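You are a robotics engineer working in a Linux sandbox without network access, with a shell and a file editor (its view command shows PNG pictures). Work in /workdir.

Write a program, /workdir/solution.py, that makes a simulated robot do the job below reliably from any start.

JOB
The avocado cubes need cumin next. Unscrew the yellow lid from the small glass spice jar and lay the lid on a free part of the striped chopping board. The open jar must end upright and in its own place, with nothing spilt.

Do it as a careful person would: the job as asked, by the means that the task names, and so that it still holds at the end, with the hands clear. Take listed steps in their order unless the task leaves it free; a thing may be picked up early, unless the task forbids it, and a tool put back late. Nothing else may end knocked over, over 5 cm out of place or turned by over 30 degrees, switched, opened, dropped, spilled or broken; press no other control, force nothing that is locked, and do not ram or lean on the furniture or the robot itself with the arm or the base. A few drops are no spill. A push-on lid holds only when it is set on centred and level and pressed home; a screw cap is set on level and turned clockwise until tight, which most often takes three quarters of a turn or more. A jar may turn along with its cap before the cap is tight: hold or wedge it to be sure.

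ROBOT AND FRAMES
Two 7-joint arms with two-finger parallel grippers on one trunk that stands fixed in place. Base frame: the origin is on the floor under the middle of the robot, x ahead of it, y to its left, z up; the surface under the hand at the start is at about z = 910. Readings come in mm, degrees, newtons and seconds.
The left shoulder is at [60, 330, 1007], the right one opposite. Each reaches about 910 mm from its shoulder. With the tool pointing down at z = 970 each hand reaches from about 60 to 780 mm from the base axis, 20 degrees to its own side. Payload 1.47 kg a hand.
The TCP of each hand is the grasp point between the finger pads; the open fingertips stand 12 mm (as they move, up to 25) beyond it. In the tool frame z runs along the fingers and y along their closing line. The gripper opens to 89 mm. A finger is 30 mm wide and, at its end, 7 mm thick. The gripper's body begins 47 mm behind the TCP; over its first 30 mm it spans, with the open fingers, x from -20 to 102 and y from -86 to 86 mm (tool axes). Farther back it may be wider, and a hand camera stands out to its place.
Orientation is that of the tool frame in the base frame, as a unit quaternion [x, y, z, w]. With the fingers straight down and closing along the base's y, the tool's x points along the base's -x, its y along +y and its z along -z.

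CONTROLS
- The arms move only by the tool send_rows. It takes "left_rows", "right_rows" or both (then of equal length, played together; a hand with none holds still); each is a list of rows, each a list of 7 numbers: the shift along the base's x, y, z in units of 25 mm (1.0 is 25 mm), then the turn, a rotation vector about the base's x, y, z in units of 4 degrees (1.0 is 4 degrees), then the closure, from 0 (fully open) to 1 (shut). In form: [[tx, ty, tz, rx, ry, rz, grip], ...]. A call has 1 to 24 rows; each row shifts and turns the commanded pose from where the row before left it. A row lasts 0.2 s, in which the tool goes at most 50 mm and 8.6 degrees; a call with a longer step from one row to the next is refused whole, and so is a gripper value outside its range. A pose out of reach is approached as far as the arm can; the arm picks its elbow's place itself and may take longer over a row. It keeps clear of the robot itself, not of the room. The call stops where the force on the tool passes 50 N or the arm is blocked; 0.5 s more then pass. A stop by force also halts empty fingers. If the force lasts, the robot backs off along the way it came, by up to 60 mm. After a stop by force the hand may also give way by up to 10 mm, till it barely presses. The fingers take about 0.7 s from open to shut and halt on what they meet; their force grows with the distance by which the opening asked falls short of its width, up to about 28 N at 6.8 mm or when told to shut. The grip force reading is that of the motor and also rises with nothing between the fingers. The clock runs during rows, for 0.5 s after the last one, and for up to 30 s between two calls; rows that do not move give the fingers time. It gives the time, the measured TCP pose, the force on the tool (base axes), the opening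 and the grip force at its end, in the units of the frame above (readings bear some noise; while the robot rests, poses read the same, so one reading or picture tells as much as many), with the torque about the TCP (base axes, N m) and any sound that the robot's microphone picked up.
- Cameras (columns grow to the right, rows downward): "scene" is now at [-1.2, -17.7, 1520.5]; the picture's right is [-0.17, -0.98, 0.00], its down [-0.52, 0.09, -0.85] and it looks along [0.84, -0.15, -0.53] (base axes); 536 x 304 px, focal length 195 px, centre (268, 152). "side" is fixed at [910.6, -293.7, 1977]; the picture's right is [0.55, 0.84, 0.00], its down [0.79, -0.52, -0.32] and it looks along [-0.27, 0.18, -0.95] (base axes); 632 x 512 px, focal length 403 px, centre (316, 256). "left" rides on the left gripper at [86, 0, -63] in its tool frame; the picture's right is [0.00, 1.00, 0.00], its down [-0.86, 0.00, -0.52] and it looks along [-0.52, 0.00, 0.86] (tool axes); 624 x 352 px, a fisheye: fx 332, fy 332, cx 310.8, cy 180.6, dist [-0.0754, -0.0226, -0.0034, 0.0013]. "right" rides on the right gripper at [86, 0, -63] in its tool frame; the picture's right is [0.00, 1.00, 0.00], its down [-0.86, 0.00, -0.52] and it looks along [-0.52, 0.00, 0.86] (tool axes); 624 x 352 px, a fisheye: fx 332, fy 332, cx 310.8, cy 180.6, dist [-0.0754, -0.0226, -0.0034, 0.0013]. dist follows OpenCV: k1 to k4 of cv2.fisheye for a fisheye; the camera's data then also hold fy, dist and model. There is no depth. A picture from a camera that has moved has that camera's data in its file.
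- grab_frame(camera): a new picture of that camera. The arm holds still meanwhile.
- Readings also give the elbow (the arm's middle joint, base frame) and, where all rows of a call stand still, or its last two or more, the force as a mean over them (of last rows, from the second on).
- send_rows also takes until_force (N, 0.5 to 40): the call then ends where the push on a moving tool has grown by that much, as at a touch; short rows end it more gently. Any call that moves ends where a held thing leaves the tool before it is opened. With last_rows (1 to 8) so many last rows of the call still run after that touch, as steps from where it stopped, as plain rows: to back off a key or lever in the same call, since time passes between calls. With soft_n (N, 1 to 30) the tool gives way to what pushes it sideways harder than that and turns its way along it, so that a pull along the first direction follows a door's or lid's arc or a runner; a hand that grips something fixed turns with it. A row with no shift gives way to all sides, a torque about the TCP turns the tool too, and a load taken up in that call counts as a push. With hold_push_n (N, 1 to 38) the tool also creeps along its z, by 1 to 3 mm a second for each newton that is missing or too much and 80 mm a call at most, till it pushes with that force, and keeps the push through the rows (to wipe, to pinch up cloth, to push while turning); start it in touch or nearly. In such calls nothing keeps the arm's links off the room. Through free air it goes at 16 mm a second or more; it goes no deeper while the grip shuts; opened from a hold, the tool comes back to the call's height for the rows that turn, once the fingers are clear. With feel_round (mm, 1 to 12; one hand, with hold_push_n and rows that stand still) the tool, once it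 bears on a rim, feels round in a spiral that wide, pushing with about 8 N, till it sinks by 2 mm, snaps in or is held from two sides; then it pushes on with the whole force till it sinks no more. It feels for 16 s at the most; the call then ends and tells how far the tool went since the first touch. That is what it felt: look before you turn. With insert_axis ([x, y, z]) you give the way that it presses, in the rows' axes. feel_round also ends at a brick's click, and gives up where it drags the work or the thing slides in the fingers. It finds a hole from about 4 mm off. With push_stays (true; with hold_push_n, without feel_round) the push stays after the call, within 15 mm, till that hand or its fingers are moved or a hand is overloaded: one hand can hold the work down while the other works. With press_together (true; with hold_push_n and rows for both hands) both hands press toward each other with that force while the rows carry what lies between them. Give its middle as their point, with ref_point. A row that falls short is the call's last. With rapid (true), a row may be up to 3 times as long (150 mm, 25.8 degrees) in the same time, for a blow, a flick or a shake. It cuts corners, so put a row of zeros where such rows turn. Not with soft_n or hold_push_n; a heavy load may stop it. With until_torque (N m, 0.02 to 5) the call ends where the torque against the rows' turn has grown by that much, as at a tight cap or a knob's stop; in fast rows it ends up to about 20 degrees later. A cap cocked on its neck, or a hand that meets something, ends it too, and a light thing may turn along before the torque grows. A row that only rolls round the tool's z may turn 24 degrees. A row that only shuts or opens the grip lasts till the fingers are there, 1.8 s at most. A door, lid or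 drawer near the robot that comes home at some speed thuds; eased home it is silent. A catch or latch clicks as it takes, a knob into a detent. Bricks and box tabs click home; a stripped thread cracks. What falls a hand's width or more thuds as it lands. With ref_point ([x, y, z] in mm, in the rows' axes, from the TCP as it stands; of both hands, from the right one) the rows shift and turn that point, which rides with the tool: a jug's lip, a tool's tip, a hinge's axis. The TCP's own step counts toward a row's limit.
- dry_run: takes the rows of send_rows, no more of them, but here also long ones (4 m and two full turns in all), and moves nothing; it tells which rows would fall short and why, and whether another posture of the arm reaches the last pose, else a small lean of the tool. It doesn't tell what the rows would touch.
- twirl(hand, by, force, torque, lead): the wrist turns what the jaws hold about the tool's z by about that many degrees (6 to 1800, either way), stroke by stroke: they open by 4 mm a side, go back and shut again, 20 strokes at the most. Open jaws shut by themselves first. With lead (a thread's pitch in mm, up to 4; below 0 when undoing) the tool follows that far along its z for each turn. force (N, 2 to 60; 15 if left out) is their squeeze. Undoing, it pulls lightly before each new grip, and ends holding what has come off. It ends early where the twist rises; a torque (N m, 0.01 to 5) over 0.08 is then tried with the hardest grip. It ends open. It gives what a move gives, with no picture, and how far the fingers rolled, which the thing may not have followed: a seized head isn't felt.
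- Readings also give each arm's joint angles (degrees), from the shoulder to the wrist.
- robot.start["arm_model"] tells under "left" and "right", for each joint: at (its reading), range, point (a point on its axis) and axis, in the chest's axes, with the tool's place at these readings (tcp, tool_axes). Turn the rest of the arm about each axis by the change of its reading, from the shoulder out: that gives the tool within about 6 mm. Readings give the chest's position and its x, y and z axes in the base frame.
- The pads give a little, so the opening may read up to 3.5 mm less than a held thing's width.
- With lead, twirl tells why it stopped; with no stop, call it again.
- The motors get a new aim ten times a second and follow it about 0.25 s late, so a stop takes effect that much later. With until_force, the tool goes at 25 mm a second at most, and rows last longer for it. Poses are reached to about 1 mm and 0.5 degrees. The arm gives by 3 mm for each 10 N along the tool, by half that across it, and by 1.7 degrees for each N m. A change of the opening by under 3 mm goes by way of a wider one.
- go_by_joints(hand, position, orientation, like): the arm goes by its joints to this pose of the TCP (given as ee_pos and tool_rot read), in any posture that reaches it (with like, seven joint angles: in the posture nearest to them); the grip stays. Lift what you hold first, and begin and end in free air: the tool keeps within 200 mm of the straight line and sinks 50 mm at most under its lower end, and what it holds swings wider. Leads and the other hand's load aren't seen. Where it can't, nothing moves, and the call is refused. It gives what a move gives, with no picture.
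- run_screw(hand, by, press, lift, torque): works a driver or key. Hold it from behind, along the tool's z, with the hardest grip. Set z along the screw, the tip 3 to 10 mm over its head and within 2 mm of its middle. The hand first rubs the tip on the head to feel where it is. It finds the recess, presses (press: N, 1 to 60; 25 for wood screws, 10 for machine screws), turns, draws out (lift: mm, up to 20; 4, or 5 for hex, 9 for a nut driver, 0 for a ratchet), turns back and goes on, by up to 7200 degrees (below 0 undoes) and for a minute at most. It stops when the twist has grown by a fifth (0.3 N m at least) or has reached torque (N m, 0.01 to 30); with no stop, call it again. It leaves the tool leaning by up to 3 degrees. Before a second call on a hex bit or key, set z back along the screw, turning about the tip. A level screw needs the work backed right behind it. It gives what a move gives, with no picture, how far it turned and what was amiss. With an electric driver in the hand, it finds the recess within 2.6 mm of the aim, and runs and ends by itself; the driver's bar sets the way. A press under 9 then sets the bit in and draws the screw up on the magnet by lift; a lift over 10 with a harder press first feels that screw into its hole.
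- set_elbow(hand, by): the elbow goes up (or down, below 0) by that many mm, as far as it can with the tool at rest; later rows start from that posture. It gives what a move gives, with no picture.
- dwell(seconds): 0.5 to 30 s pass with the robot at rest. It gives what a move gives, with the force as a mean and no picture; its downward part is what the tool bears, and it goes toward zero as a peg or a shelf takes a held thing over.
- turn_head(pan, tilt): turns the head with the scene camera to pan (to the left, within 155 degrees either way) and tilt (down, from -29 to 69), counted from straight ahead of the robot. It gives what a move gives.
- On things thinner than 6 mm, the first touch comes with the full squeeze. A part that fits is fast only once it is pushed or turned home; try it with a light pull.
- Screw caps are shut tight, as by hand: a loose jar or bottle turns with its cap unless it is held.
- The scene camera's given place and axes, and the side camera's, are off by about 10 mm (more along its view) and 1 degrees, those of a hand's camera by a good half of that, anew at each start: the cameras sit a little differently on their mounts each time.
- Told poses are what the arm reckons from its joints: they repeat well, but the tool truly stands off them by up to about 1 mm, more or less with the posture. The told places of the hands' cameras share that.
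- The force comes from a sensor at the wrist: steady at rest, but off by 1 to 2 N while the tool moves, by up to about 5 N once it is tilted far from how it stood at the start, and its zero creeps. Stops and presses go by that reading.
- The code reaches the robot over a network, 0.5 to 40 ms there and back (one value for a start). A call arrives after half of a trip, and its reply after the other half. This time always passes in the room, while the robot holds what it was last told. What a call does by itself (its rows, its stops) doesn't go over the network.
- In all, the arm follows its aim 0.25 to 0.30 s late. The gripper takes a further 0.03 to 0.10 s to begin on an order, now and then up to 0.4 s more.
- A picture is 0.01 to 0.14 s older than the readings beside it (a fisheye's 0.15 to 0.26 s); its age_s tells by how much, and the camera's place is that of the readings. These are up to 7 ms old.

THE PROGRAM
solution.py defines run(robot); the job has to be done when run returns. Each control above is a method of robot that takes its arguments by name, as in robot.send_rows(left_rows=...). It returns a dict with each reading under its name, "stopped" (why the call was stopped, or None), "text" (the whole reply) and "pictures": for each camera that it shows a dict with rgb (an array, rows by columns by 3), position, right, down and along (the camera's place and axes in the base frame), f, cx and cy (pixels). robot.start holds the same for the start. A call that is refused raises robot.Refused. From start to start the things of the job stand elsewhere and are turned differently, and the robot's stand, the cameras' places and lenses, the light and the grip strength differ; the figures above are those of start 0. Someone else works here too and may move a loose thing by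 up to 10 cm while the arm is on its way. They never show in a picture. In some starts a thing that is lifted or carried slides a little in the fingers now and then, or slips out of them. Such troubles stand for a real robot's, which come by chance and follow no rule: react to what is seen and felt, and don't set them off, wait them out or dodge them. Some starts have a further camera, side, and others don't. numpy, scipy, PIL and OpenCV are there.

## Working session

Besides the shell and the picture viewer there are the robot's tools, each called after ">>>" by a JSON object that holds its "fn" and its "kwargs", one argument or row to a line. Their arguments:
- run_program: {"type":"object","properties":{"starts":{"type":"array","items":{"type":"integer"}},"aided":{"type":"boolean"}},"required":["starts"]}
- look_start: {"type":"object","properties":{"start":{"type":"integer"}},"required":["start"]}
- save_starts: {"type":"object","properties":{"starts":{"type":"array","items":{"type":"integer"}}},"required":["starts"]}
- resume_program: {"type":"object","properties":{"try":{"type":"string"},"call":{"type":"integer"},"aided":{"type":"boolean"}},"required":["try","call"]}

Start 0 reads:
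t: 0.0
left_ee_pos: [339.1, 196.0, 1259.3]
left_tool_rot: [0.001, 1.0, 0.001, -0.001]
left_contact_force: [0.0, 0.0, 0.0]
left_torque: [0.0, 0.0, 0.0]
left_gripper_width: 88.8
left_finger_force: 0.1
left_joint angles: [76.6, -25.6, -30.6, 86.2, -14.1, 115.6, -137.7]
left_elbow: [66.1, 420.0, 1291.1]
right_ee_pos: [370.0, -126.1, 1183.1]
right_tool_rot: [0.0, 1.0, 0.0, 0.0]
right_contact_force: [0.0, 0.0, 0.0]
right_torque: [0.0, 0.0, 0.0]
right_gripper_width: 88.8
right_finger_force: 0.1
right_joint angles: [61.3, -18.0, -21.3, 97.8, -6.5, 98.9, -140.1]
right_elbow: [55.9, -378.0, 1301.1]
chest position: [0.1, 0.1, 1007.0]
chest axes: [[1.0, -0.0002, 0.0], [0.0002, 1.0, 0.0], [0.0, 0.0, 1.0]]
head pan, tilt: [-9.9, 32.0]
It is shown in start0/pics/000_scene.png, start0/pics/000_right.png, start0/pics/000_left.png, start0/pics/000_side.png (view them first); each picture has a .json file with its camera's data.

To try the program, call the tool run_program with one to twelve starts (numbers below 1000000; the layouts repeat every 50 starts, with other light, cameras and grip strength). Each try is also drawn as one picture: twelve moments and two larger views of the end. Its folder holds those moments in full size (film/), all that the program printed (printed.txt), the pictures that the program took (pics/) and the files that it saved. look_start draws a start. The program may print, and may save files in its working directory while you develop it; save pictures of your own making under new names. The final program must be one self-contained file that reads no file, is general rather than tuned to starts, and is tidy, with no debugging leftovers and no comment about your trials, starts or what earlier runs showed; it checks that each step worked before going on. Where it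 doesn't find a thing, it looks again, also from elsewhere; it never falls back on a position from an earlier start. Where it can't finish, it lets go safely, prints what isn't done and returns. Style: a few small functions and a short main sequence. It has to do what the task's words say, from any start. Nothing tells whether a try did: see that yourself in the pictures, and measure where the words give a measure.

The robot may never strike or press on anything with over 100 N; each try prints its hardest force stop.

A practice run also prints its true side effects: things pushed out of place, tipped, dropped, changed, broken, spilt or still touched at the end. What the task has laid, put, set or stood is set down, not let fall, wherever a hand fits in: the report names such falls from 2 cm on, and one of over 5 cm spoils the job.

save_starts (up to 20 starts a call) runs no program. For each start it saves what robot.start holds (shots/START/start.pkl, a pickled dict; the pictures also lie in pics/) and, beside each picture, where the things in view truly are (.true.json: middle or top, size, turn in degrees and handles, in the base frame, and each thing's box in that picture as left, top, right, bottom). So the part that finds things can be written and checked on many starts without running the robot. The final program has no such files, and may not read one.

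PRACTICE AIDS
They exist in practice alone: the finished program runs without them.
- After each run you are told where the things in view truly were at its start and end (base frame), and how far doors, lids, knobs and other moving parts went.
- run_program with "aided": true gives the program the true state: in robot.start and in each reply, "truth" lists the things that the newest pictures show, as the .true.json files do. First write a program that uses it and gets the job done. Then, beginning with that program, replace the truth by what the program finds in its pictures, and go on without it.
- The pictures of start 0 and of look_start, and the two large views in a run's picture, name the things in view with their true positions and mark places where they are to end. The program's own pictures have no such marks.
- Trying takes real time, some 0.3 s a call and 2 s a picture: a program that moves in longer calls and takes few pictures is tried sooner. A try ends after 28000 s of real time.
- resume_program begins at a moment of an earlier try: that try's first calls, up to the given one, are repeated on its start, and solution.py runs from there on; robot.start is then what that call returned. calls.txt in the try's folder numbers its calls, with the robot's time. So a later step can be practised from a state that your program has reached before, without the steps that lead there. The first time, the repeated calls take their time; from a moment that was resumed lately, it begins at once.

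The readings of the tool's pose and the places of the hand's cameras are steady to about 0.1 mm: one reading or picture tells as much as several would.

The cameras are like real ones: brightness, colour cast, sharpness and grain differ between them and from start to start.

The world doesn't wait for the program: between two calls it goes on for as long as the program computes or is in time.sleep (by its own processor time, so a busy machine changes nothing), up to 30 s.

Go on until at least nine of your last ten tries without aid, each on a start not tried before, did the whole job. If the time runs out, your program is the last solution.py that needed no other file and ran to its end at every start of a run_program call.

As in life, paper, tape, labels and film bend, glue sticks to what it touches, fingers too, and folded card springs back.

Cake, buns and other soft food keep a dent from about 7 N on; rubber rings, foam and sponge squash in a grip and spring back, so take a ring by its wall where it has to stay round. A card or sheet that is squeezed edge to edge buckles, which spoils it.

```bash
cd /workdir; ls -la . start0 start0/pics; cat start0/pics/*.json; nproc; python3 -c "import cv2, scipy, numpy; print(cv2.__version__, scipy.__version__, numpy.__version__)"; pip list 2>/dev/null
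```

```text
.:
total 16
drwxr-xr-x  4 agent agent 4096 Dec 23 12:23 .
drwxr-xr-x 22 root  root  4096 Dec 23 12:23 ..
drwxr-xr-x  2 agent agent 4096 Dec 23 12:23 pics
drwxr-xr-x  3 agent agent 4096 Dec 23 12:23 start0

start0:
total 12
drwxr-xr-x 3 agent agent 4096 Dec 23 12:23 .
drwxr-xr-x 4 agent agent 4096 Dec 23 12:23 ..
drwxr-xr-x 2 agent agent 4096 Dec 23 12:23 pics

start0/pics:
total 1296
drwxr-xr-x 2 agent agent   4096 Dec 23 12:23 .
drwxr-xr-x 3 agent agent   4096 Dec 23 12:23 ..
-rw-r--r-- 1 agent agent    272 Jan  1  1970 000_left.json
-rw-r--r-- 1 agent agent 253445 Jan  1  1970 000_left.png
-rw-r--r-- 1 agent agent    271 Jan  1  1970 000_right.json
-rw-r--r-- 1 agent agent 272404 Jan  1  1970 000_right.png
-rw-r--r-- 1 agent agent    193 Jan  1  1970 000_scene.json
-rw-r--r-- 1 agent agent 192558 Jan  1  1970 000_scene.png
-rw-r--r-- 1 agent agent    195 Jan  1  1970 000_side.json
-rw-r--r-- 1 agent agent 573473 Jan  1  1970 000_side.png
{"position": [253.1, 196.0, 1322.6], "right": [-0.0005, 1.0, 0.0017], "down": [0.8564, -0.0004, 0.5164], "along": [0.5164, 0.0016, -0.8564], "f": 332.0, "cx": 310.8, "cy": 180.6, "fy": 332.0, "dist": [-0.0754, -0.0226, -0.0034, 0.0013], "model": "fisheye", "age_s": 0.177}{"position": [283.8, -126.0, 1246.6], "right": [-0.0024, 1.0, 0.0009], "down": [0.8561, 0.0016, 0.5167], "along": [0.5167, 0.002, -0.8561], "f": 332.0, "cx": 310.8, "cy": 180.6, "fy": 332.0, "dist": [-0.0754, -0.0226, -0.0034, 0.0013], "model": "fisheye", "age_s": 0.234}{"position": [-1.2, -17.7, 1520.5], "right": [-0.1729, -0.9849, 0.0], "down": [-0.5221, 0.0916, -0.848], "along": [0.8352, -0.1466, -0.53], "f": 195.0, "cx": 268.0, "cy": 152.0, "age_s": 0.055}{"position": [910.6, -293.7, 1977.0], "right": [0.5492, 0.8357, 0.0], "down": [0.791, -0.5198, -0.3226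], "along": [-0.2696, 0.1771, -0.9465], "f": 403.2, "cx": 316.0, "cy": 256.0, "age_s": 0.032}2
4.12.0 1.16.1 2.3.5
```

View /workdir/start0/pics/000_scene.png

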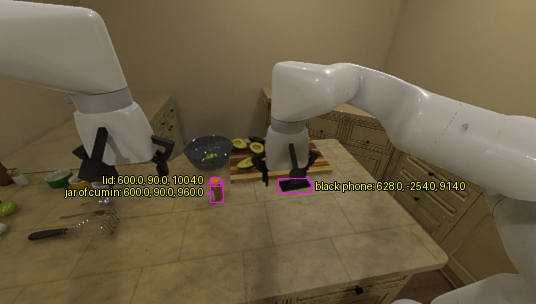

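View /workdir/start0/pics/000_right.png

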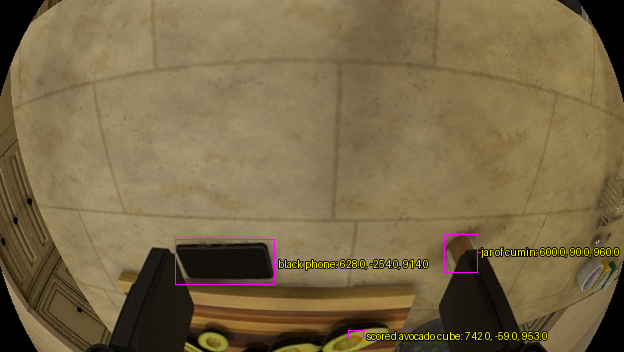

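View /workdir/start0/pics/000_left.png

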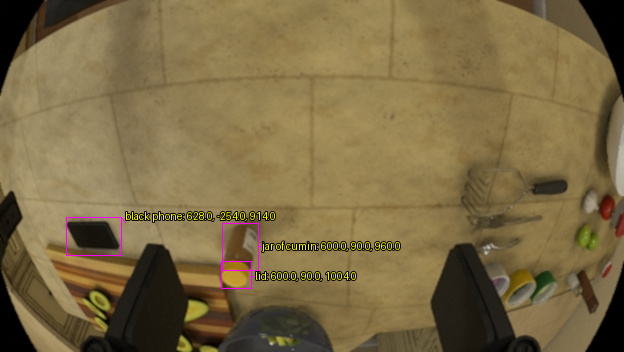

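View /workdir/start0/pics/000_side.png

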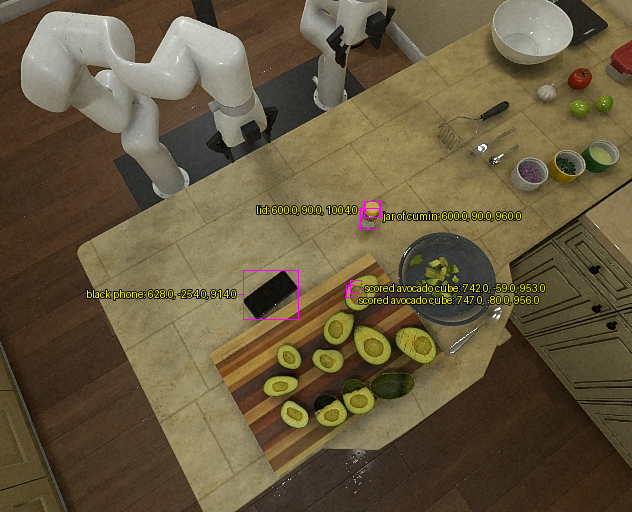

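>>> {"fn": "save_starts", "kwargs": {
  "starts": [0,1,2,3,4,5,6,7,8,9,10,11,12,13,14,15,16,17,18,19]
}}

```text
shots/0: start.pkl, pics/000_scene.true.json, pics/000_right.true.json, pics/000_left.true.json, pics/000_side.true.json
shots/1: start.pkl, pics/000_scene.true.json, pics/000_right.true.json, pics/000_left.true.json, pics/000_side.true.json
shots/2: start.pkl, pics/000_scene.true.json, pics/000_right.true.json, pics/000_left.true.json, pics/000_side.true.json
shots/3: start.pkl, pics/000_scene.true.json, pics/000_right.true.json, pics/000_left.true.json, pics/000_side.true.json
shots/4: start.pkl, pics/000_scene.true.json, pics/000_right.true.json, pics/000_left.true.json, pics/000_side.true.json
shots/5: start.pkl, pics/000_scene.true.json, pics/000_right.true.json, pics/000_left.true.json, pics/000_side.true.json
shots/6: start.pkl, pics/000_scene.true.json, pics/000_right.true.json, pics/000_left.true.json, pics/000_side.true.json
shots/7: start.pkl, pics/000_scene.true.json, pics/000_right.true.json, pics/000_left.true.json, pics/000_side.true.json
shots/8: start.pkl, pics/000_scene.true.json, pics/000_right.true.json, pics/000_left.true.json, pics/000_side.true.json
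shots/9: start.pkl, pics/000_scene.true.json, pics/000_right.true.json, pics/000_left.true.json, pics/000_side.true.json
shots/10: start.pkl, pics/000_scene.true.json, pics/000_right.true.json, pics/000_left.true.json, pics/000_side.true.json
shots/11: start.pkl, pics/000_scene.true.json, pics/000_right.true.json, pics/000_left.true.json, pics/000_side.true.json
shots/12: start.pkl, pics/000_scene.true.json, pics/000_right.true.json, pics/000_left.true.json, pics/000_side.true.json
shots/13: start.pkl, pics/000_scene.true.json, pics/000_right.true.json, pics/000_left.true.json, pics/000_side.true.json
shots/14: start.pkl, pics/000_scene.true.json, pics/000_right.true.json, pics/000_left.true.json, pics/000_side.true.json
shots/15: start.pkl, pics/000_scene.true.json, pics/000_right.true.json, pics/000_left.true.json, pics/000_side.true.json
shots/16: start.pkl, pics/000_scene.true.json, pics/000_right.true.json, pics/000_left.true.json, pics/000_side.true.json
shots/17: start.pkl, pics/000_scene.true.json, pics/000_right.true.json, pics/000_left.true.json, pics/000_side.true.json
shots/18: start.pkl, pics/000_scene.true.json, pics/000_right.true.json, pics/000_left.true.json, pics/000_side.true.json
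shots/19: start.pkl, pics/000_scene.true.json, pics/000_right.true.json, pics/000_left.true.json, pics/000_side.true.json
```

```bash
cd /workdir; ls -la . pics shots shots/0 shots/0/* | head -80
```

```text
-rw-r--r--  1 agent agent 2782792 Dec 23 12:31 shots/0/start.pkl

.:
total 20
drwxr-xr-x  5 agent agent 4096 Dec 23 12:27 .
drwxr-xr-x 22 root  root  4096 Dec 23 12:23 ..
drwxr-xr-x  2 agent agent 4096 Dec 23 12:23 pics
drwxr-xr-x 22 agent agent 4096 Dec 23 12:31 shots
drwxr-xr-x  3 agent agent 4096 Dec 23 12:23 start0

pics:
total 8
drwxr-xr-x 2 agent agent 4096 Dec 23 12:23 .
drwxr-xr-x 5 agent agent 4096 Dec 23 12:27 ..

shots:
total 88
drwxr-xr-x 22 agent agent 4096 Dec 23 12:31 .
drwxr-xr-x  5 agent agent 4096 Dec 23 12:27 ..
drwxr-xr-x  3 agent agent 4096 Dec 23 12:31 0
drwxr-xr-x  3 agent agent 4096 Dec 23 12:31 1
drwxr-xr-x  3 agent agent 4096 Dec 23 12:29 10
drwxr-xr-x  3 agent agent 4096 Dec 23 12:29 11
drwxr-xr-x  3 agent agent 4096 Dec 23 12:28 12
drwxr-xr-x  3 agent agent 4096 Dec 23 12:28 13
drwxr-xr-x  3 agent agent 4096 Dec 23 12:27 14
drwxr-xr-x  3 agent agent 4096 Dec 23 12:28 15
drwxr-xr-x  3 agent agent 4096 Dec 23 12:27 16
drwxr-xr-x  3 agent agent 4096 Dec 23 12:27 17
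drwxr-xr-x  3 agent agent 4096 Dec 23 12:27 18
drwxr-xr-x  3 agent agent 4096 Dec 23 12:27 19
drwxr-xr-x  3 agent agent 4096 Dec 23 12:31 2
drwxr-xr-x  3 agent agent 4096 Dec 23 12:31 3
drwxr-xr-x  3 agent agent 4096 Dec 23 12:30 4
drwxr-xr-x  3 agent agent 4096 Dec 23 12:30 5
drwxr-xr-x  3 agent agent 4096 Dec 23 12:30 6
drwxr-xr-x  3 agent agent 4096 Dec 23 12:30 7
drwxr-xr-x  3 agent agent 4096 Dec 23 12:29 8
drwxr-xr-x  3 agent agent 4096 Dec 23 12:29 9

shots/0:
total 2732
drwxr-xr-x  3 agent agent    4096 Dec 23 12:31 .
drwxr-xr-x 22 agent agent    4096 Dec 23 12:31 ..
drwxr-xr-x  2 agent agent    4096 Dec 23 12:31 pics
-rw-r--r--  1 agent agent 2782792 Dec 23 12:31 start.pkl

shots/0/pics:
total 1348
drwxr-xr-x 2 agent agent   4096 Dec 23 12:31 .
drwxr-xr-x 3 agent agent   4096 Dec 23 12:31 ..
-rw-r--r-- 1 agent agent    272 Jan  1  1970 000_left.json
-rw-r--r-- 1 agent agent 263197 Jan  1  1970 000_left.png
-rw-r--r-- 1 agent agent    927 Jan  1  1970 000_left.true.json
-rw-r--r-- 1 agent agent    271 Jan  1  1970 000_right.json
-rw-r--r-- 1 agent agent 280967 Jan  1  1970 000_right.png
-rw-r--r-- 1 agent agent    928 Jan  1  1970 000_right.true.json
-rw-r--r-- 1 agent agent    193 Jan  1  1970 000_scene.json
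-rw-r--r-- 1 agent agent 198309 Jan  1  1970 000_scene.png
-rw-r--r-- 1 agent agent    928 Jan  1  1970 000_scene.true.json
-rw-r--r-- 1 agent agent    195 Jan  1  1970 000_side.json
-rw-r--r-- 1 agent agent 586789 Jan  1  1970 000_side.png
-rw-r--r-- 1 agent agent    986 Jan  1  1970 000_side.true.json
```

```bash
cd /workdir; cat shots/0/pics/000_side.true.json; echo; cat shots/0/pics/000_scene.true.json; echo; python3 -c "
import pickle,json
s=pickle.load(open('shots/0/start.pkl','rb'))
for k,v in s.items():
    if k!='pictures': print(k, repr(v))
for k,v in s['pictures'].items(): print(k,{a:(b if a!='rgb' else b.shape) for a,b in v.items()})
for i in range(20):
    s=pickle.load(open(f'shots/{i}/start.pkl','rb'))
    t=json.load(open(f'shots/{i}/pics/000_side.true.json'))
    print(i,s['left_ee_pos'],s['right_ee_pos'],s['head pan, tilt'],s['chest position'],list(s['pictures']))
    print('   ',t)
"
```

```text
{"time_s": 0.0, "things": [{"name": "jar of cumin", "centre": [600.0, 90.0, 960.0], "size": [43.0, 43.0, 100.0], "yaw": 116.0, "tilt": 0, "foot_top_z": [910.0, 1010.0], "box": [360, 208, 379, 229]}, {"name": "chopping board", "top": [847.0, -235.0, 935.0], "size": [420.0, 300.0], "yaw": -90.0}, {"name": "lid", "centre": [600.0, 90.0, 1004.0], "size": [39.0, 39.0, 18.0], "yaw": 116.0, "tilt": 0, "foot_top_z": [995.0, 1013.0], "box": [364, 201, 380, 217]}, {"name": "black phone", "centre": [628.0, -254.0, 914.0], "size": [140.0, 68.0, 9.0], "yaw": -85.0, "tilt": 0, "foot_top_z": [910.0, 919.0], "box": [243, 270, 298, 319]}, {"name": "scored avocado cube", "centre": [742.0, -59.0, 953.0], "size": [27.0, 22.0, 27.0], "yaw": 103.0, "tilt": 0, "foot_top_z": [940.0, 967.0], "box": [350, 280, 361, 293]}, {"name": "scored avocado cube", "centre": [747.0, -80.0, 956.0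], "size": [26.0, 22.0, 30.0], "yaw": 103.0, "tilt": 0, "foot_top_z": [941.0, 971.0], "box": [346, 285, 355, 297]}]}
{"time_s": 0.0, "things": [{"name": "jar of cumin", "centre": [600.0, 90.0, 960.0], "size": [43.0, 43.0, 100.0], "yaw": 116.0, "tilt": 0, "foot_top_z": [910.0, 1010.0], "box": [210, 183, 223, 202]}, {"name": "chopping board", "top": [847.0, -235.0, 935.0], "size": [420.0, 300.0], "yaw": -90.0}, {"name": "lid", "centre": [600.0, 90.0, 1004.0], "size": [39.0, 39.0, 18.0], "yaw": 116.0, "tilt": 0, "foot_top_z": [995.0, 1013.0], "box": [210, 177, 220, 186]}, {"name": "black phone", "centre": [628.0, -254.0, 914.0], "size": [140.0, 68.0, 9.0], "yaw": -85.0, "tilt": 0, "foot_top_z": [910.0, 919.0], "box": [278, 178, 311, 192]}, {"name": "scored avocado cube", "centre": [742.0, -59.0, 953.0], "size": [27.0, 22.0, 27.0], "yaw": 103.0, "tilt": 0, "foot_top_z": [940.0, 967.0]}, {"name": "scored avocado cube", "centre": [747.0, -80.0, 956.0], "size": [26.0, 22.0, 30.0], "yaw": 103.0, "tilt": 0, "foot_top_z": [941.0, 971.0]}]}
stopped None
text 't: 0.0\nleft_ee_pos: [339.1, 196.0, 1259.3]\nleft_tool_rot: [0.001, 1.0, 0.001, -0.001]\nleft_contact_force: [0.0, 0.0, 0.0]\nleft_torque: [0.0, 0.0, 0.0]\nleft_gripper_width: 88.8\nleft_finger_force: 0.1\nleft_joint angles: [76.6, -25.6, -30.6, 86.2, -14.1, 115.6, -137.7]\nleft_elbow: [66.1, 420.0, 1291.1]\nright_ee_pos: [370.0, -126.1, 1183.1]\nright_tool_rot: [0.0, 1.0, 0.0, 0.0]\nright_contact_force: [0.0, 0.0, 0.0]\nright_torque: [0.0, 0.0, 0.0]\nright_gripper_width: 88.8\nright_finger_force: 0.1\nright_joint angles: [61.3, -18.0, -21.3, 97.8, -6.5, 98.9, -140.1]\nright_elbow: [55.9, -378.0, 1301.1]\nchest position: [0.1, 0.1, 1007.0]\nchest axes: [[1.0, -0.0002, 0.0], [0.0002, 1.0, 0.0], [0.0, 0.0, 1.0]]\nhead pan, tilt: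 [-9.9, 32.0]'
t 0.0
left_ee_pos [339.1, 196.0, 1259.3]
left_tool_rot [0.001, 1.0, 0.001, -0.001]
left_contact_force [0.0, 0.0, 0.0]
left_torque [0.0, 0.0, 0.0]
left_gripper_width 88.8
left_finger_force 0.1
left_joint angles [76.6, -25.6, -30.6, 86.2, -14.1, 115.6, -137.7]
left_elbow [66.1, 420.0, 1291.1]
right_ee_pos [370.0, -126.1, 1183.1]
right_tool_rot [0.0, 1.0, 0.0, 0.0]
right_contact_force [0.0, 0.0, 0.0]
right_torque [0.0, 0.0, 0.0]
right_gripper_width 88.8
right_finger_force 0.1
right_joint angles [61.3, -18.0, -21.3, 97.8, -6.5, 98.9, -140.1]
right_elbow [55.9, -378.0, 1301.1]
chest position [0.1, 0.1, 1007.0]
chest axes [[1.0, -0.0002, 0.0], [0.0002, 1.0, 0.0], [0.0, 0.0, 1.0]]
head pan, tilt [-9.9, 32.0]
arm_model {'left': {'at': [76.62, -25.61, -30.57, 86.2, -14.11, 115.62, -137.69], 'range': [[-175.0, 175.0], [-116.0, 118.0], [-175.0, 175.0], [-3.0, 181.0], [-175.0, 175.0], [-95.0, 178.0], [-175.0, 175.0]], 'point': [[60.0, 330.0, 0.0], [60.0, 330.0, 0.0], [30.7, 453.2, 264.2], [66.1, 419.7, 283.8], [283.1, 247.1, 499.2], [283.1, 247.1, 499.2], [339.1, 196.0, 402.1]], 'axis': [[0.0, 0.0, -1.0], [0.9729, 0.2314, 0.0], [0.1, -0.4205, -0.9018], [0.7316, 0.6454, -0.2198], [-0.6663, 0.6085, -0.431], [0.6743, 0.7385, 0.0001], [0.001, -0.0011, 1.0]], 'slides': [False, False, False, False, False, False, False], 'tcp': [339.0, 196.1, 252.3], 'tool_axes': [[-1.0, 0.0015, 0.001], [0.0015, 1.0, 0.0011], [-0.001, 0.0011, -1.0]]}, 'right': {'at': [61.26, -17.95, -21.31, 97.83, -6.47, 98.94, -140.14], 'range': [[-175.0, 175.0], [-116.0, 118.0], [-175.0, 175.0], [-3.0, 181.0], [-175.0, 175.0], [-95.0, 178.0], [-175.0, 175.0]], 'point': [[60.0, -330.0, 0.0], [60.0, -330.0, 0.0], [16.6, -409.2, 278.7], [55.7, -377.6, 293.8], [311.8, -174.9, 422.9], [311.8, -174.9, 422.9], [370.0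, -126.2, 325.9]], 'axis': [[0.0, 0.0, 1.0], [-0.8768, 0.4808, 0.0], [-0.1482, -0.2702, 0.9513], [-0.6507, 0.7511, 0.112], [0.758, 0.6336, 0.1549], [-0.6414, 0.7672, 0.0007], [-0.0008, 0.0003, -1.0]], 'slides': [False, False, False, False, False, False, False], 'tcp': [369.9, -126.1, 176.1], 'tool_axes': [[-1.0, -0.0007, 0.0008], [-0.0007, 1.0, 0.0003], [-0.0008, 0.0003, -1.0]]}}
scene {'position': array([-1.2000e+00, -1.7700e+01,  1.5205e+03]), 'right': array([-0.1729, -0.9849,  0.    ]), 'down': array([-0.5221,  0.0916, -0.848 ]), 'along': array([ 0.8352, -0.1466, -0.53  ]), 'f': 195.0, 'cx': 268.0, 'cy': 152.0, 'age_s': 0.055, 'rgb': (304, 536, 3)}
right {'position': array([ 283.8, -126. , 1246.6]), 'right': array([-2.4e-03,  1.0e+00,  9.0e-04]), 'down': array([0.8561, 0.0016, 0.5167]), 'along': array([ 0.5167,  0.002 , -0.8561]), 'f': 332.0, 'cx': 310.8, 'cy': 180.6, 'fy': 332.0, 'dist': array([-0.0754, -0.0226, -0.0034,  0.0013]), 'model': 'fisheye', 'age_s': 0.234, 'rgb': (352, 624, 3)}
left {'position': array([ 253.1,  196. , 1322.6]), 'right': array([-5.0e-04,  1.0e+00,  1.7e-03]), 'down': array([ 8.564e-01, -4.000e-04,  5.164e-01]), 'along': array([ 0.5164,  0.0016, -0.8564]), 'f': 332.0, 'cx': 310.8, 'cy': 180.6, 'fy': 332.0, 'dist': array([-0.0754, -0.0226, -0.0034,  0.0013]), 'model': 'fisheye', 'age_s': 0.177, 'rgb': (352, 624, 3)}
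side {'position': array([ 910.6, -293.7, 1977. ]), 'right': array([0.5492, 0.8357, 0.    ]), 'down': array([ 0.791 , -0.5198, -0.3226]), 'along': array([-0.2696,  0.1771, -0.9465]), 'f': 403.2, 'cx': 316.0, 'cy': 256.0, 'age_s': 0.032, 'rgb': (512, 632, 3)}
0 [339.1, 196.0, 1259.3] [370.0, -126.1, 1183.1] [-9.9, 32.0] [0.1, 0.1, 1007.0] ['scene', 'right', 'left', 'side']
    {'time_s': 0.0, 'things': [{'name': 'jar of cumin', 'centre': [600.0, 90.0, 960.0], 'size': [43.0, 43.0, 100.0], 'yaw': 116.0, 'tilt': 0, 'foot_top_z': [910.0, 1010.0], 'box': [360, 208, 379, 229]}, {'name': 'chopping board', 'top': [847.0, -235.0, 935.0], 'size': [420.0, 300.0], 'yaw': -90.0}, {'name': 'lid', 'centre': [600.0, 90.0, 1004.0], 'size': [39.0, 39.0, 18.0], 'yaw': 116.0, 'tilt': 0, 'foot_top_z': [995.0, 1013.0], 'box': [364, 201, 380, 217]}, {'name': 'black phone', 'centre': [628.0, -254.0, 914.0], 'size': [140.0, 68.0, 9.0], 'yaw': -85.0, 'tilt': 0, 'foot_top_z': [910.0, 919.0], 'box': [243, 270, 298, 319]}, {'name': 'scored avocado cube', 'centre': [742.0, -59.0, 953.0], 'size': [27.0, 22.0, 27.0], 'yaw': 103.0, 'tilt': 0, 'foot_top_z': [940.0, 967.0], 'box': [350, 280, 361, 293]}, {'name': 'scored avocado cube', 'centre': [747.0, -80.0, 956.0], 'size': [26.0, 22.0, 30.0], 'yaw': 103.0, 'tilt': 0, 'foot_top_z': [941.0, 971.0], 'box': [346, 285, 355, 297]}]}
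1 [355.2, 164.4, 1235.0] [371.8, -123.7, 1157.3] [-2.9, 32.7] [-0.1, 0.2, 1007.0] ['scene', 'right', 'left', 'side']
    {'time_s': 0.0, 'things': [{'name': 'jar of cumin', 'centre': [665.0, 63.0, 960.0], 'size': [43.0, 43.0, 100.0], 'yaw': 11.0, 'tilt': 0, 'foot_top_z': [910.0, 1010.0], 'box': [367, 199, 386, 221]}, {'name': 'chopping board', 'top': [847.0, -285.0, 935.0], 'size': [420.0, 300.0], 'yaw': -90.0}, {'name': 'lid', 'centre': [665.0, 63.0, 1004.0], 'size': [39.0, 39.0, 18.0], 'yaw': 11.0, 'tilt': 0, 'foot_top_z': [995.0, 1013.0], 'box': [371, 192, 387, 208]}, {'name': 'black phone', 'centre': [628.0, -304.0, 914.0], 'size': [140.0, 68.0, 9.0], 'yaw': -85.0, 'tilt': 0, 'foot_top_z': [910.0, 919.0], 'box': [264, 284, 311, 341]}, {'name': 'scored avocado cube', 'centre': [742.0, -109.0, 953.0], 'size': [27.0, 22.0, 27.0], 'yaw': 103.0, 'tilt': 0, 'foot_top_z': [940.0, 967.0], 'box': [362, 266, 372, 280]}, {'name': 'scored avocado cube', 'centre': [747.0, -130.0, 956.0], 'size': [26.0, 22.0, 30.0], 'yaw': 103.0, 'tilt': 0, 'foot_top_z': [941.0, 971.0], 'box': [361, 273, 368, 285]}, {'name': 'scored avocado cube', 'centre': [744.0, -86.0, 951.0], 'size': [31.0, 32.0, 25.0], 'yaw': 103.0, 'tilt': 0, 'foot_top_z': [938.0, 963.0], 'box': [365, 260, 380, 272]}, {'name': 'scored avocado cube', 'centre': [761.0, -148.0, 960.0], 'size': [23.0, 27.0, 28.0], 'yaw': 103.0, 'tilt': 0, 'foot_top_z': [946.0, 974.0], 'box': [361, 282, 371, 294]}, {'name': 'scored avocado cube', 'centre': [755.0, -60.0, 950.0], 'size': [23.0, 41.0, 17.0], 'yaw': 103.0, 'tilt': 0, 'foot_top_z': [941.0, 959.0], 'box': [372, 256, 388, 268]}, {'name': 'scored avocado cube', 'centre': [765.0, -106.0, 950.0], 'size': [27.0, 24.0, 24.0], 'yaw': 103.0, 'tilt': 0, 'foot_top_z': [938.0, 963.0], 'box': [369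, 270, 380, 284]}, {'name': 'big avocado half', 'centre': [764.0, -103.0, 955.0], 'size': [115.0, 73.0, 39.0], 'yaw': 103.0, 'tilt': 0, 'foot_top_z': [935.0, 974.0], 'box': [360, 256, 389, 296]}, {'name': 'scored avocado cube', 'centre': [770.0, -129.0, 952.0], 'size': [24.0, 23.0, 27.0], 'yaw': 103.0, 'tilt': 0, 'foot_top_z': [939.0, 966.0], 'box': [367, 280, 376, 290]}]}
2 [369.6, 129.0, 1244.0] [353.2, -169.2, 1209.6] [15.9, 44.5] [0.0, 0.1, 1007.1] ['scene', 'right', 'left', 'side']
    {'time_s': 0.0, 'things': [{'name': 'jar of cumin', 'centre': [631.0, -5.0, 960.0], 'size': [43.0, 43.0, 100.0], 'yaw': 43.0, 'tilt': 0, 'foot_top_z': [910.0, 1010.0], 'box': [351, 209, 371, 231]}, {'name': 'chopping board', 'top': [847.0, -235.0, 935.0], 'size': [420.0, 300.0], 'yaw': -90.0}, {'name': 'lid', 'centre': [631.0, -5.0, 1004.0], 'size': [39.0, 39.0, 18.0], 'yaw': 43.0, 'tilt': 0, 'foot_top_z': [995.0, 1013.0], 'box': [354, 200, 371, 218]}, {'name': 'black phone', 'centre': [628.0, -254.0, 914.0], 'size': [140.0, 68.0, 9.0], 'yaw': -85.0, 'tilt': 0, 'foot_top_z': [910.0, 919.0], 'box': [281, 274, 330, 336]}]}
3 [333.5, 205.7, 1153.1] [384.9, -71.2, 1153.0] [-8.8, 51.2] [0.0, 0.1, 1006.9] ['scene', 'right', 'left', 'side']
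    {'time_s': 0.0, 'things': [{'name': 'jar of cumin', 'centre': [424.0, 180.0, 960.0], 'size': [43.0, 43.0, 100.0], 'yaw': 76.0, 'tilt': 0, 'foot_top_z': [910.0, 1010.0], 'box': [321, 165, 335, 182]}, {'name': 'chopping board', 'top': [897.0, -185.0, 935.0], 'size': [420.0, 300.0], 'yaw': -90.0}, {'name': 'lid', 'centre': [424.0, 180.0, 1004.0], 'size': [39.0, 39.0, 18.0], 'yaw': 76.0, 'tilt': 0, 'foot_top_z': [995.0, 1013.0], 'box': [321, 156, 335, 170]}, {'name': 'black phone', 'centre': [678.0, -204.0, 914.0], 'size': [140.0, 68.0, 9.0], 'yaw': -85.0, 'tilt': 0, 'foot_top_z': [910.0, 919.0], 'box': [250, 290, 300, 337]}, {'name': 'third worktop cupboard drawer', 'centre': [485.0, 160.0, 761.0], 'handles': [[273.0, 160.0, 785.0]], 'moves': 'slides', 'axis': [-1.0, 0.0, 0.0], 'now': 0.0, 'shut_open': [0.0, 340.0]}]}
4 [381.6, 89.0, 1159.9] [302.3, -249.5, 1172.3] [-27.4, 47.0] [-0.1, 0.0, 1007.0] ['scene', 'right', 'left', 'side']
    {'time_s': 0.0, 'things': [{'name': 'jar of cumin', 'centre': [506.0, -134.0, 960.0], 'size': [43.0, 43.0, 100.0], 'yaw': 16.0, 'tilt': 0, 'foot_top_z': [910.0, 1010.0], 'box': [359, 269, 386, 298]}, {'name': 'chopping board', 'top': [897.0, -235.0, 935.0], 'size': [420.0, 300.0], 'yaw': -90.0}, {'name': 'lid', 'centre': [506.0, -134.0, 1004.0], 'size': [39.0, 39.0, 18.0], 'yaw': 16.0, 'tilt': 0, 'foot_top_z': [995.0, 1013.0], 'box': [363, 258, 387, 283]}, {'name': 'third worktop cupboard drawer', 'centre': [485.0, 110.0, 761.0], 'handles': [[273.0, 110.0, 785.0]], 'moves': 'slides', 'axis': [-1.0, 0.0, 0.0], 'now': 0.0, 'shut_open': [0.0, 340.0]}]}
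5 [372.0, 122.1, 1170.7] [354.0, -166.9, 1235.5] [-3.8, 42.0] [0.0, 0.2, 1007.2] ['scene', 'right', 'left', 'side']
    {'time_s': 0.0, 'things': [{'name': 'jar of cumin', 'centre': [569.0, -69.0, 960.0], 'size': [43.0, 43.0, 100.0], 'yaw': 119.0, 'tilt': 0, 'foot_top_z': [910.0, 1010.0], 'box': [340, 198, 359, 218]}, {'name': 'chopping board', 'top': [847.0, -285.0, 935.0], 'size': [420.0, 300.0], 'yaw': -90.0}, {'name': 'lid', 'centre': [569.0, -69.0, 1004.0], 'size': [39.0, 39.0, 18.0], 'yaw': 119.0, 'tilt': 0, 'foot_top_z': [995.0, 1013.0], 'box': [342, 188, 359, 206]}, {'name': 'third worktop cupboard drawer', 'centre': [435.0, 60.0, 761.0], 'handles': [[223.0, 60.0, 785.0]], 'moves': 'slides', 'axis': [-1.0, 0.0, 0.0], 'now': 0.0, 'shut_open': [0.0, 340.0]}, {'name': 'black phone', 'centre': [628.0, -304.0, 914.0], 'size': [140.0, 68.0, 9.0], 'yaw': -85.0, 'tilt': 0, 'foot_top_z': [910.0, 919.0], 'box': [258, 254, 316, 309]}]}
6 [317.9, 40.3, 1156.6] [287.3, -266.2, 1246.5] [-23.3, 43.2] [0.1, -0.1, 1006.8] ['scene', 'right', 'left', 'side']
    {'time_s': 0.0, 'things': [{'name': 'jar of cumin', 'centre': [479.0, -206.0, 960.0], 'size': [43.0, 43.0, 100.0], 'yaw': -124.0, 'tilt': 0, 'foot_top_z': [910.0, 1010.0], 'box': [367, 253, 393, 279]}, {'name': 'chopping board', 'top': [897.0, -285.0, 935.0], 'size': [420.0, 300.0], 'yaw': -90.0}, {'name': 'lid', 'centre': [479.0, -206.0, 1004.0], 'size': [39.0, 39.0, 18.0], 'yaw': -124.0, 'tilt': 0, 'foot_top_z': [995.0, 1013.0], 'box': [373, 247, 394, 269]}, {'name': 'third worktop cupboard drawer', 'centre': [485.0, 60.0, 761.0], 'handles': [[273.0, 60.0, 785.0]], 'moves': 'slides', 'axis': [-1.0, 0.0, 0.0], 'now': 0.0, 'shut_open': [0.0, 340.0]}]}
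7 [363.9, 145.6, 1227.5] [362.9, -145.8, 1203.2] [-7.5, 40.2] [0.2, -0.0, 1007.1] ['scene', 'right', 'left', 'side']
    {'time_s': 0.0, 'things': [{'name': 'jar of cumin', 'centre': [593.0, 133.0, 960.0], 'size': [43.0, 43.0, 100.0], 'yaw': -49.0, 'tilt': 0, 'foot_top_z': [910.0, 1010.0], 'box': [461, 304, 492, 334]}, {'name': 'chopping board', 'top': [847.0, -285.0, 935.0], 'size': [420.0, 300.0], 'yaw': -90.0}, {'name': 'lid', 'centre': [593.0, 133.0, 1004.0], 'size': [39.0, 39.0, 18.0], 'yaw': -49.0, 'tilt': 0, 'foot_top_z': [995.0, 1013.0], 'box': [472, 300, 497, 324]}, {'name': 'black phone', 'centre': [628.0, -304.0, 914.0], 'size': [140.0, 68.0, 9.0], 'yaw': -85.0, 'tilt': 0, 'foot_top_z': [910.0, 919.0], 'box': [209, 244, 286, 292]}]}
8 [335.5, 201.5, 1153.5] [376.5, -107.0, 1226.1] [-13.2, 50.1] [0.0, -0.1, 1007.0] ['scene', 'right', 'left', 'side']
    {'time_s': 0.0, 'things': [{'name': 'jar of cumin', 'centre': [527.0, 135.0, 960.0], 'size': [43.0, 43.0, 100.0], 'yaw': 118.0, 'tilt': 0, 'foot_top_z': [910.0, 1010.0], 'box': [351, 155, 368, 176]}, {'name': 'chopping board', 'top': [847.0, -285.0, 935.0], 'size': [420.0, 300.0], 'yaw': -90.0}, {'name': 'lid', 'centre': [527.0, 135.0, 1004.0], 'size': [39.0, 39.0, 18.0], 'yaw': 118.0, 'tilt': 0, 'foot_top_z': [995.0, 1013.0], 'box': [354, 146, 369, 162]}, {'name': 'potato masher', 'centre': [510.0, 520.0, 940.0], 'size': [257.0, 90.0, 60.0], 'yaw': -90.0, 'tilt': 0, 'foot_top_z': [910.0, 970.0], 'handles': [[510.0, 595.0, 924.0]], 'box': [395, 50, 453, 113]}, {'name': 'third worktop cupboard drawer', 'centre': [435.0, 60.0, 761.0], 'handles': [[223.0, 60.0, 785.0]], 'moves': 'slides', 'axis': [-1.0, 0.0, 0.0], 'now': 0.0, 'shut_open': [0.0, 340.0]}, {'name': 'black phone', 'centre': [628.0, -304.0, 914.0], 'size':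 [140.0, 68.0, 9.0], 'yaw': -85.0, 'tilt': 0, 'foot_top_z': [910.0, 919.0], 'box': [265, 278, 313, 333]}]}
9 [322.0, 222.7, 1204.9] [309.2, -82.8, 1258.8] [-14.6, 36.9] [-0.0, -0.0, 1007.2] ['scene', 'right', 'left', 'side']
    {'time_s': 0.0, 'things': [{'name': 'jar of cumin', 'centre': [467.0, 152.0, 960.0], 'size': [43.0, 43.0, 100.0], 'yaw': -175.0, 'tilt': 0, 'foot_top_z': [910.0, 1010.0], 'box': [300, 151, 317, 173]}, {'name': 'chopping board', 'top': [847.0, -235.0, 935.0], 'size': [420.0, 300.0], 'yaw': -90.0}, {'name': 'lid', 'centre': [467.0, 152.0, 1004.0], 'size': [39.0, 39.0, 18.0], 'yaw': -175.0, 'tilt': 0, 'foot_top_z': [995.0, 1013.0], 'box': [300, 140, 316, 157]}]}
10 [383.9, 75.9, 1181.0] [337.6, -198.1, 1216.5] [-12.0, 41.4] [-0.1, 0.2, 1007.0] ['scene', 'right', 'left', 'side']
    {'time_s': 0.0, 'things': [{'name': 'jar of cumin', 'centre': [385.0, -59.0, 960.0], 'size': [43.0, 43.0, 100.0], 'yaw': -170.0, 'tilt': 0, 'foot_top_z': [910.0, 1010.0], 'box': [328, 194, 345, 214]}, {'name': 'chopping board', 'top': [847.0, -185.0, 935.0], 'size': [420.0, 300.0], 'yaw': -90.0}, {'name': 'lid', 'centre': [385.0, -59.0, 1004.0], 'size': [39.0, 39.0, 18.0], 'yaw': -170.0, 'tilt': 0, 'foot_top_z': [995.0, 1013.0], 'box': [329, 184, 345, 200]}, {'name': 'black phone', 'centre': [628.0, -204.0, 914.0], 'size': [140.0, 68.0, 9.0], 'yaw': -85.0, 'tilt': 0, 'foot_top_z': [910.0, 919.0], 'box': [266, 281, 324, 317]}, {'name': 'third worktop cupboard drawer', 'centre': [435.0, 160.0, 761.0], 'handles': [[223.0, 160.0, 785.0]], 'moves': 'slides', 'axis': [-1.0, 0.0, 0.0], 'now': 0.0, 'shut_open': [0.0, 340.0]}, {'name': 'scored avocado cube', 'centre': [742.0, -9.0, 953.0], 'size': [27.0, 22.0, 27.0], 'yaw': 103.0, 'tilt': 0, 'foot_top_z': [940.0, 967.0], 'box': [376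, 322, 386, 335]}, {'name': 'scored avocado cube', 'centre': [744.0, 14.0, 951.0], 'size': [31.0, 32.0, 25.0], 'yaw': 103.0, 'tilt': 0, 'foot_top_z': [938.0, 963.0], 'box': [384, 322, 398, 336]}, {'name': 'scored avocado cube', 'centre': [755.0, 40.0, 950.0], 'size': [23.0, 41.0, 17.0], 'yaw': 103.0, 'tilt': 0, 'foot_top_z': [941.0, 959.0], 'box': [394, 323, 405, 342]}, {'name': 'scored avocado cube', 'centre': [747.0, -30.0, 956.0], 'size': [26.0, 22.0, 30.0], 'yaw': 103.0, 'tilt': 0, 'foot_top_z': [941.0, 971.0], 'box': [368, 325, 377, 338]}]}
11 [338.1, 196.0, 1195.1] [368.8, -131.2, 1205.2] [25.3, 50.4] [-0.1, 0.1, 1006.9] ['scene', 'right', 'left', 'side']
    {'time_s': 0.0, 'things': [{'name': 'jar of cumin', 'centre': [450.0, 122.0, 960.0], 'size': [43.0, 43.0, 100.0], 'yaw': 180.0, 'tilt': 0, 'foot_top_z': [910.0, 1010.0], 'box': [364, 174, 382, 192]}, {'name': 'chopping board', 'top': [897.0, -185.0, 935.0], 'size': [420.0, 300.0], 'yaw': -90.0}, {'name': 'lid', 'centre': [450.0, 122.0, 1004.0], 'size': [39.0, 39.0, 18.0], 'yaw': 180.0, 'tilt': 0, 'foot_top_z': [995.0, 1013.0], 'box': [368, 169, 383, 184]}, {'name': 'black phone', 'centre': [678.0, -204.0, 914.0], 'size': [140.0, 68.0, 9.0], 'yaw': -85.0, 'tilt': 0, 'foot_top_z': [910.0, 919.0], 'box': [262, 275, 315, 315]}]}
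12 [333.8, 204.6, 1202.4] [371.5, -122.9, 1159.5] [12.4, 36.1] [0.0, -0.2, 1007.0] ['scene', 'right', 'left', 'side']
    {'time_s': 0.0, 'things': [{'name': 'jar of cumin', 'centre': [554.0, 70.0, 960.0], 'size': [43.0, 43.0, 100.0], 'yaw': -106.0, 'tilt': 0, 'foot_top_z': [910.0, 1010.0], 'box': [278, 183, 299, 209]}, {'name': 'chopping board', 'top': [897.0, -185.0, 935.0], 'size': [420.0, 300.0], 'yaw': -90.0}, {'name': 'lid', 'centre': [554.0, 70.0, 1004.0], 'size': [39.0, 39.0, 18.0], 'yaw': -106.0, 'tilt': 0, 'foot_top_z': [995.0, 1013.0], 'box': [278, 171, 297, 191]}, {'name': 'black phone', 'centre': [678.0, -204.0, 914.0], 'size': [140.0, 68.0, 9.0], 'yaw': -85.0, 'tilt': 0, 'foot_top_z': [910.0, 919.0], 'box': [303, 295, 342, 365]}]}
13 [320.4, 5.3, 1250.5] [396.4, -441.2, 1243.6] [-27.3, 34.1] [0.0, -0.1, 1007.2] ['scene', 'right', 'left', 'side']
    {'time_s': 0.0, 'things': [{'name': 'jar of cumin', 'centre': [512.0, -232.0, 960.0], 'size': [43.0, 43.0, 100.0], 'yaw': 37.0, 'tilt': 0, 'foot_top_z': [910.0, 1010.0], 'box': [272, 232, 292, 252]}, {'name': 'chopping board', 'top': [847.0, -185.0, 935.0], 'size': [420.0, 300.0], 'yaw': -90.0}, {'name': 'lid', 'centre': [512.0, -232.0, 1004.0], 'size': [39.0, 39.0, 18.0], 'yaw': 37.0, 'tilt': 0, 'foot_top_z': [995.0, 1013.0], 'box': [272, 226, 290, 245]}]}
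14 [339.3, 196.6, 1234.2] [382.8, -79.5, 1210.5] [8.2, 34.2] [-0.0, -0.1, 1006.9] ['scene', 'right', 'left', 'side']
    {'time_s': 0.0, 'things': [{'name': 'jar of cumin', 'centre': [651.0, 172.0, 960.0], 'size': [43.0, 43.0, 100.0], 'yaw': -139.0, 'tilt': 0, 'foot_top_z': [910.0, 1010.0], 'box': [209, 301, 237, 328]}, {'name': 'chopping board', 'top': [847.0, -235.0, 935.0], 'size': [420.0, 300.0], 'yaw': -90.0}, {'name': 'lid', 'centre': [651.0, 172.0, 1004.0], 'size': [39.0, 39.0, 18.0], 'yaw': -139.0, 'tilt': 0, 'foot_top_z': [995.0, 1013.0], 'box': [206, 298, 230, 322]}, {'name': 'black phone', 'centre': [628.0, -254.0, 914.0], 'size': [140.0, 68.0, 9.0], 'yaw': -85.0, 'tilt': 0, 'foot_top_z': [910.0, 919.0], 'box': [397, 215, 474, 275]}, {'name': 'scored avocado cube', 'centre': [742.0, -59.0, 953.0], 'size': [27.0, 22.0, 27.0], 'yaw': 103.0, 'tilt': 0, 'foot_top_z': [940.0, 967.0], 'box': [312, 215, 327, 230]}, {'name': 'scored avocado cube', 'centre': [747.0, -80.0, 956.0], 'size': [26.0, 22.0, 30.0], 'yaw': 103.0, 'tilt': 0, 'foot_top_z': [941.0, 971.0], 'box': [323, 207, 335, 224]}, {'name': 'scored avocado cube', 'centre': [744.0, -36.0, 951.0], 'size': [31.0, 32.0, 25.0], 'yaw': 103.0, 'tilt': 0, 'foot_top_z': [938.0, 963.0], 'box': [297, 216, 317, 234]}]}
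15 [372.1, 123.5, 1164.2] [369.9, -129.0, 1205.7] [-2.6, 48.6] [0.0, -0.1, 1007.0] ['scene', 'right', 'left', 'side']
    {'time_s': 0.0, 'things': [{'name': 'jar of cumin', 'centre': [455.0, 67.0, 960.0], 'size': [43.0, 43.0, 100.0], 'yaw': 112.0, 'tilt': 0, 'foot_top_z': [910.0, 1010.0], 'box': [267, 325, 287, 345]}, {'name': 'chopping board', 'top': [847.0, -285.0, 935.0], 'size': [420.0, 300.0], 'yaw': -90.0}, {'name': 'lid', 'centre': [455.0, 67.0, 1004.0], 'size': [39.0, 39.0, 18.0], 'yaw': 112.0, 'tilt': 0, 'foot_top_z': [995.0, 1013.0], 'box': [266, 325, 284, 343]}, {'name': 'third worktop cupboard drawer', 'centre': [435.0, 60.0, 761.0], 'handles': [[223.0, 60.0, 785.0]], 'moves': 'slides', 'axis': [-1.0, 0.0, 0.0], 'now': 0.0, 'shut_open': [0.0, 340.0]}, {'name': 'black phone', 'centre': [628.0, -304.0, 914.0], 'size': [140.0, 68.0, 9.0], 'yaw': -85.0, 'tilt': 0, 'foot_top_z': [910.0, 919.0], 'box': [341, 177, 398, 226]}]}
16 [341.3, 192.5, 1190.1] [378.8, -101.0, 1184.5] [17.9, 42.6] [0.1, 0.0, 1006.9] ['scene', 'right', 'left', 'side']
    {'time_s': 0.0, 'things': [{'name': 'jar of cumin', 'centre': [614.0, 123.0, 960.0], 'size': [43.0, 43.0, 100.0], 'yaw': 90.0, 'tilt': 0, 'foot_top_z': [910.0, 1010.0], 'box': [384, 198, 404, 219]}, {'name': 'chopping board', 'top': [847.0, -235.0, 935.0], 'size': [420.0, 300.0], 'yaw': -90.0}, {'name': 'lid', 'centre': [614.0, 123.0, 1004.0], 'size': [39.0, 39.0, 18.0], 'yaw': 90.0, 'tilt': 0, 'foot_top_z': [995.0, 1013.0], 'box': [390, 192, 405, 207]}, {'name': 'black phone', 'centre': [628.0, -254.0, 914.0], 'size': [140.0, 68.0, 9.0], 'yaw': -85.0, 'tilt': 0, 'foot_top_z': [910.0, 919.0], 'box': [268, 274, 319, 326]}, {'name': 'scored avocado cube', 'centre': [742.0, -59.0, 953.0], 'size': [27.0, 22.0, 27.0], 'yaw': 103.0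, 'tilt': 0, 'foot_top_z': [940.0, 967.0], 'box': [373, 276, 383, 289]}, {'name': 'scored avocado cube', 'centre': [747.0, -80.0, 956.0], 'size': [26.0, 22.0, 30.0], 'yaw': 103.0, 'tilt': 0, 'foot_top_z': [941.0, 971.0], 'box': [370, 281, 377, 293]}, {'name': 'scored avocado cube', 'centre': [744.0, -36.0, 951.0], 'size': [31.0, 32.0, 25.0], 'yaw': 103.0, 'tilt': 0, 'foot_top_z': [938.0, 963.0], 'box': [377, 271, 392, 284]}, {'name': 'scored avocado cube', 'centre': [761.0, -98.0, 960.0], 'size': [23.0, 27.0, 28.0], 'yaw': 103.0, 'tilt': 0, 'foot_top_z': [946.0, 974.0], 'box': [369, 289, 377, 303]}, {'name': 'third worktop cupboard drawer', 'centre': [435.0, 110.0, 761.0], 'handles': [[223.0, 110.0, 785.0]], 'moves': 'slides', 'axis': [-1.0, 0.0, 0.0], 'now': 0.0, 'shut_open': [0.0, 340.0]}]}
17 [351.7, 172.8, 1254.5] [356.6, -162.2, 1202.6] [-20.0, 41.0] [0.1, -0.0, 1007.0] ['scene', 'right', 'left', 'side']
    {'time_s': 0.0, 'things': [{'name': 'jar of cumin', 'centre': [386.0, 74.0, 960.0], 'size': [43.0, 43.0, 100.0], 'yaw': 91.0, 'tilt': 0, 'foot_top_z': [910.0, 1010.0], 'box': [330, 169, 345, 188]}, {'name': 'chopping board', 'top': [847.0, -235.0, 935.0], 'size': [420.0, 300.0], 'yaw': -90.0}, {'name': 'lid', 'centre': [386.0, 74.0, 1004.0], 'size': [39.0, 39.0, 18.0], 'yaw': 91.0, 'tilt': 0, 'foot_top_z': [995.0, 1013.0], 'box': [331, 159, 345, 173]}, {'name': 'black phone', 'centre': [628.0, -254.0, 914.0], 'size': [140.0, 68.0, 9.0], 'yaw': -85.0, 'tilt': 0, 'foot_top_z': [910.0, 919.0], 'box': [259, 277, 311, 323]}]}
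18 [319.0, 29.8, 1145.4] [297.2, -255.0, 1195.1] [-26.8, 35.5] [0.1, 0.0, 1006.9] ['scene', 'right', 'left', 'side']
    {'time_s': 0.0, 'things': [{'name': 'jar of cumin', 'centre': [433.0, -226.0, 960.0], 'size': [43.0, 43.0, 100.0], 'yaw': 28.0, 'tilt': 0, 'foot_top_z': [910.0, 1010.0], 'box': [299, 202, 317, 225]}, {'name': 'chopping board', 'top': [847.0, -235.0, 935.0], 'size': [420.0, 300.0], 'yaw': -90.0}, {'name': 'lid', 'centre': [433.0, -226.0, 1004.0], 'size': [39.0, 39.0, 18.0], 'yaw': 28.0, 'tilt': 0, 'foot_top_z': [995.0, 1013.0], 'box': [299, 192, 316, 210]}, {'name': 'black phone', 'centre': [628.0, -254.0, 914.0], 'size': [140.0, 68.0, 9.0], 'yaw': -85.0, 'tilt': 0, 'foot_top_z': [910.0, 919.0], 'box': [269, 275, 330, 310]}]}
19 [322.2, 222.8, 1167.5] [374.3, -115.1, 1214.1] [1.2, 36.2] [-0.0, 0.1, 1007.0] ['scene', 'right', 'left', 'side']
    {'time_s': 0.0, 'things': [{'name': 'jar of cumin', 'centre': [582.0, 169.0, 960.0], 'size': [43.0, 43.0, 100.0], 'yaw': -10.0, 'tilt': 0, 'foot_top_z': [910.0, 1010.0], 'box': [368, 166, 387, 188]}, {'name': 'chopping board', 'top': [847.0, -235.0, 935.0], 'size': [420.0, 300.0], 'yaw': -90.0}, {'name': 'lid', 'centre': [582.0, 169.0, 1004.0], 'size': [39.0, 39.0, 18.0], 'yaw': -10.0, 'tilt': 0, 'foot_top_z': [995.0, 1013.0], 'box': [372, 158, 388, 174]}, {'name': 'black phone', 'centre': [628.0, -254.0, 914.0], 'size': [140.0, 68.0, 9.0], 'yaw': -85.0, 'tilt': 0, 'foot_top_z': [910.0, 919.0], 'box': [272, 281, 321, 339]}, {'name': 'third worktop cupboard drawer', 'centre': [435.0, 110.0, 761.0], 'handles': [[223.0, 110.0, 785.0]], 'moves': 'slides', 'axis': [-1.0, 0.0, 0.0], 'now': 0.0, 'shut_open': [0.0, 340.0]}]}
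```

```bash
cd /workdir; mkdir -p v; python3 -c "
from PIL import Image,ImageDraw
for b in range(2):
    W=Image.new('RGB',(4*500,3*405))
    for j in range(10):
        i=b*10+j
        im=Image.open(f'shots/{i}/pics/000_side.png').resize((500,405),Image.LANCZOS)
        ImageDraw.Draw(im).text((5,5),str(i),fill='red')
        W.paste(im,((j%4)*500,(j//4)*405))
    W.save(f'v/side{b}.png')
"
```

```text
(no output)
```

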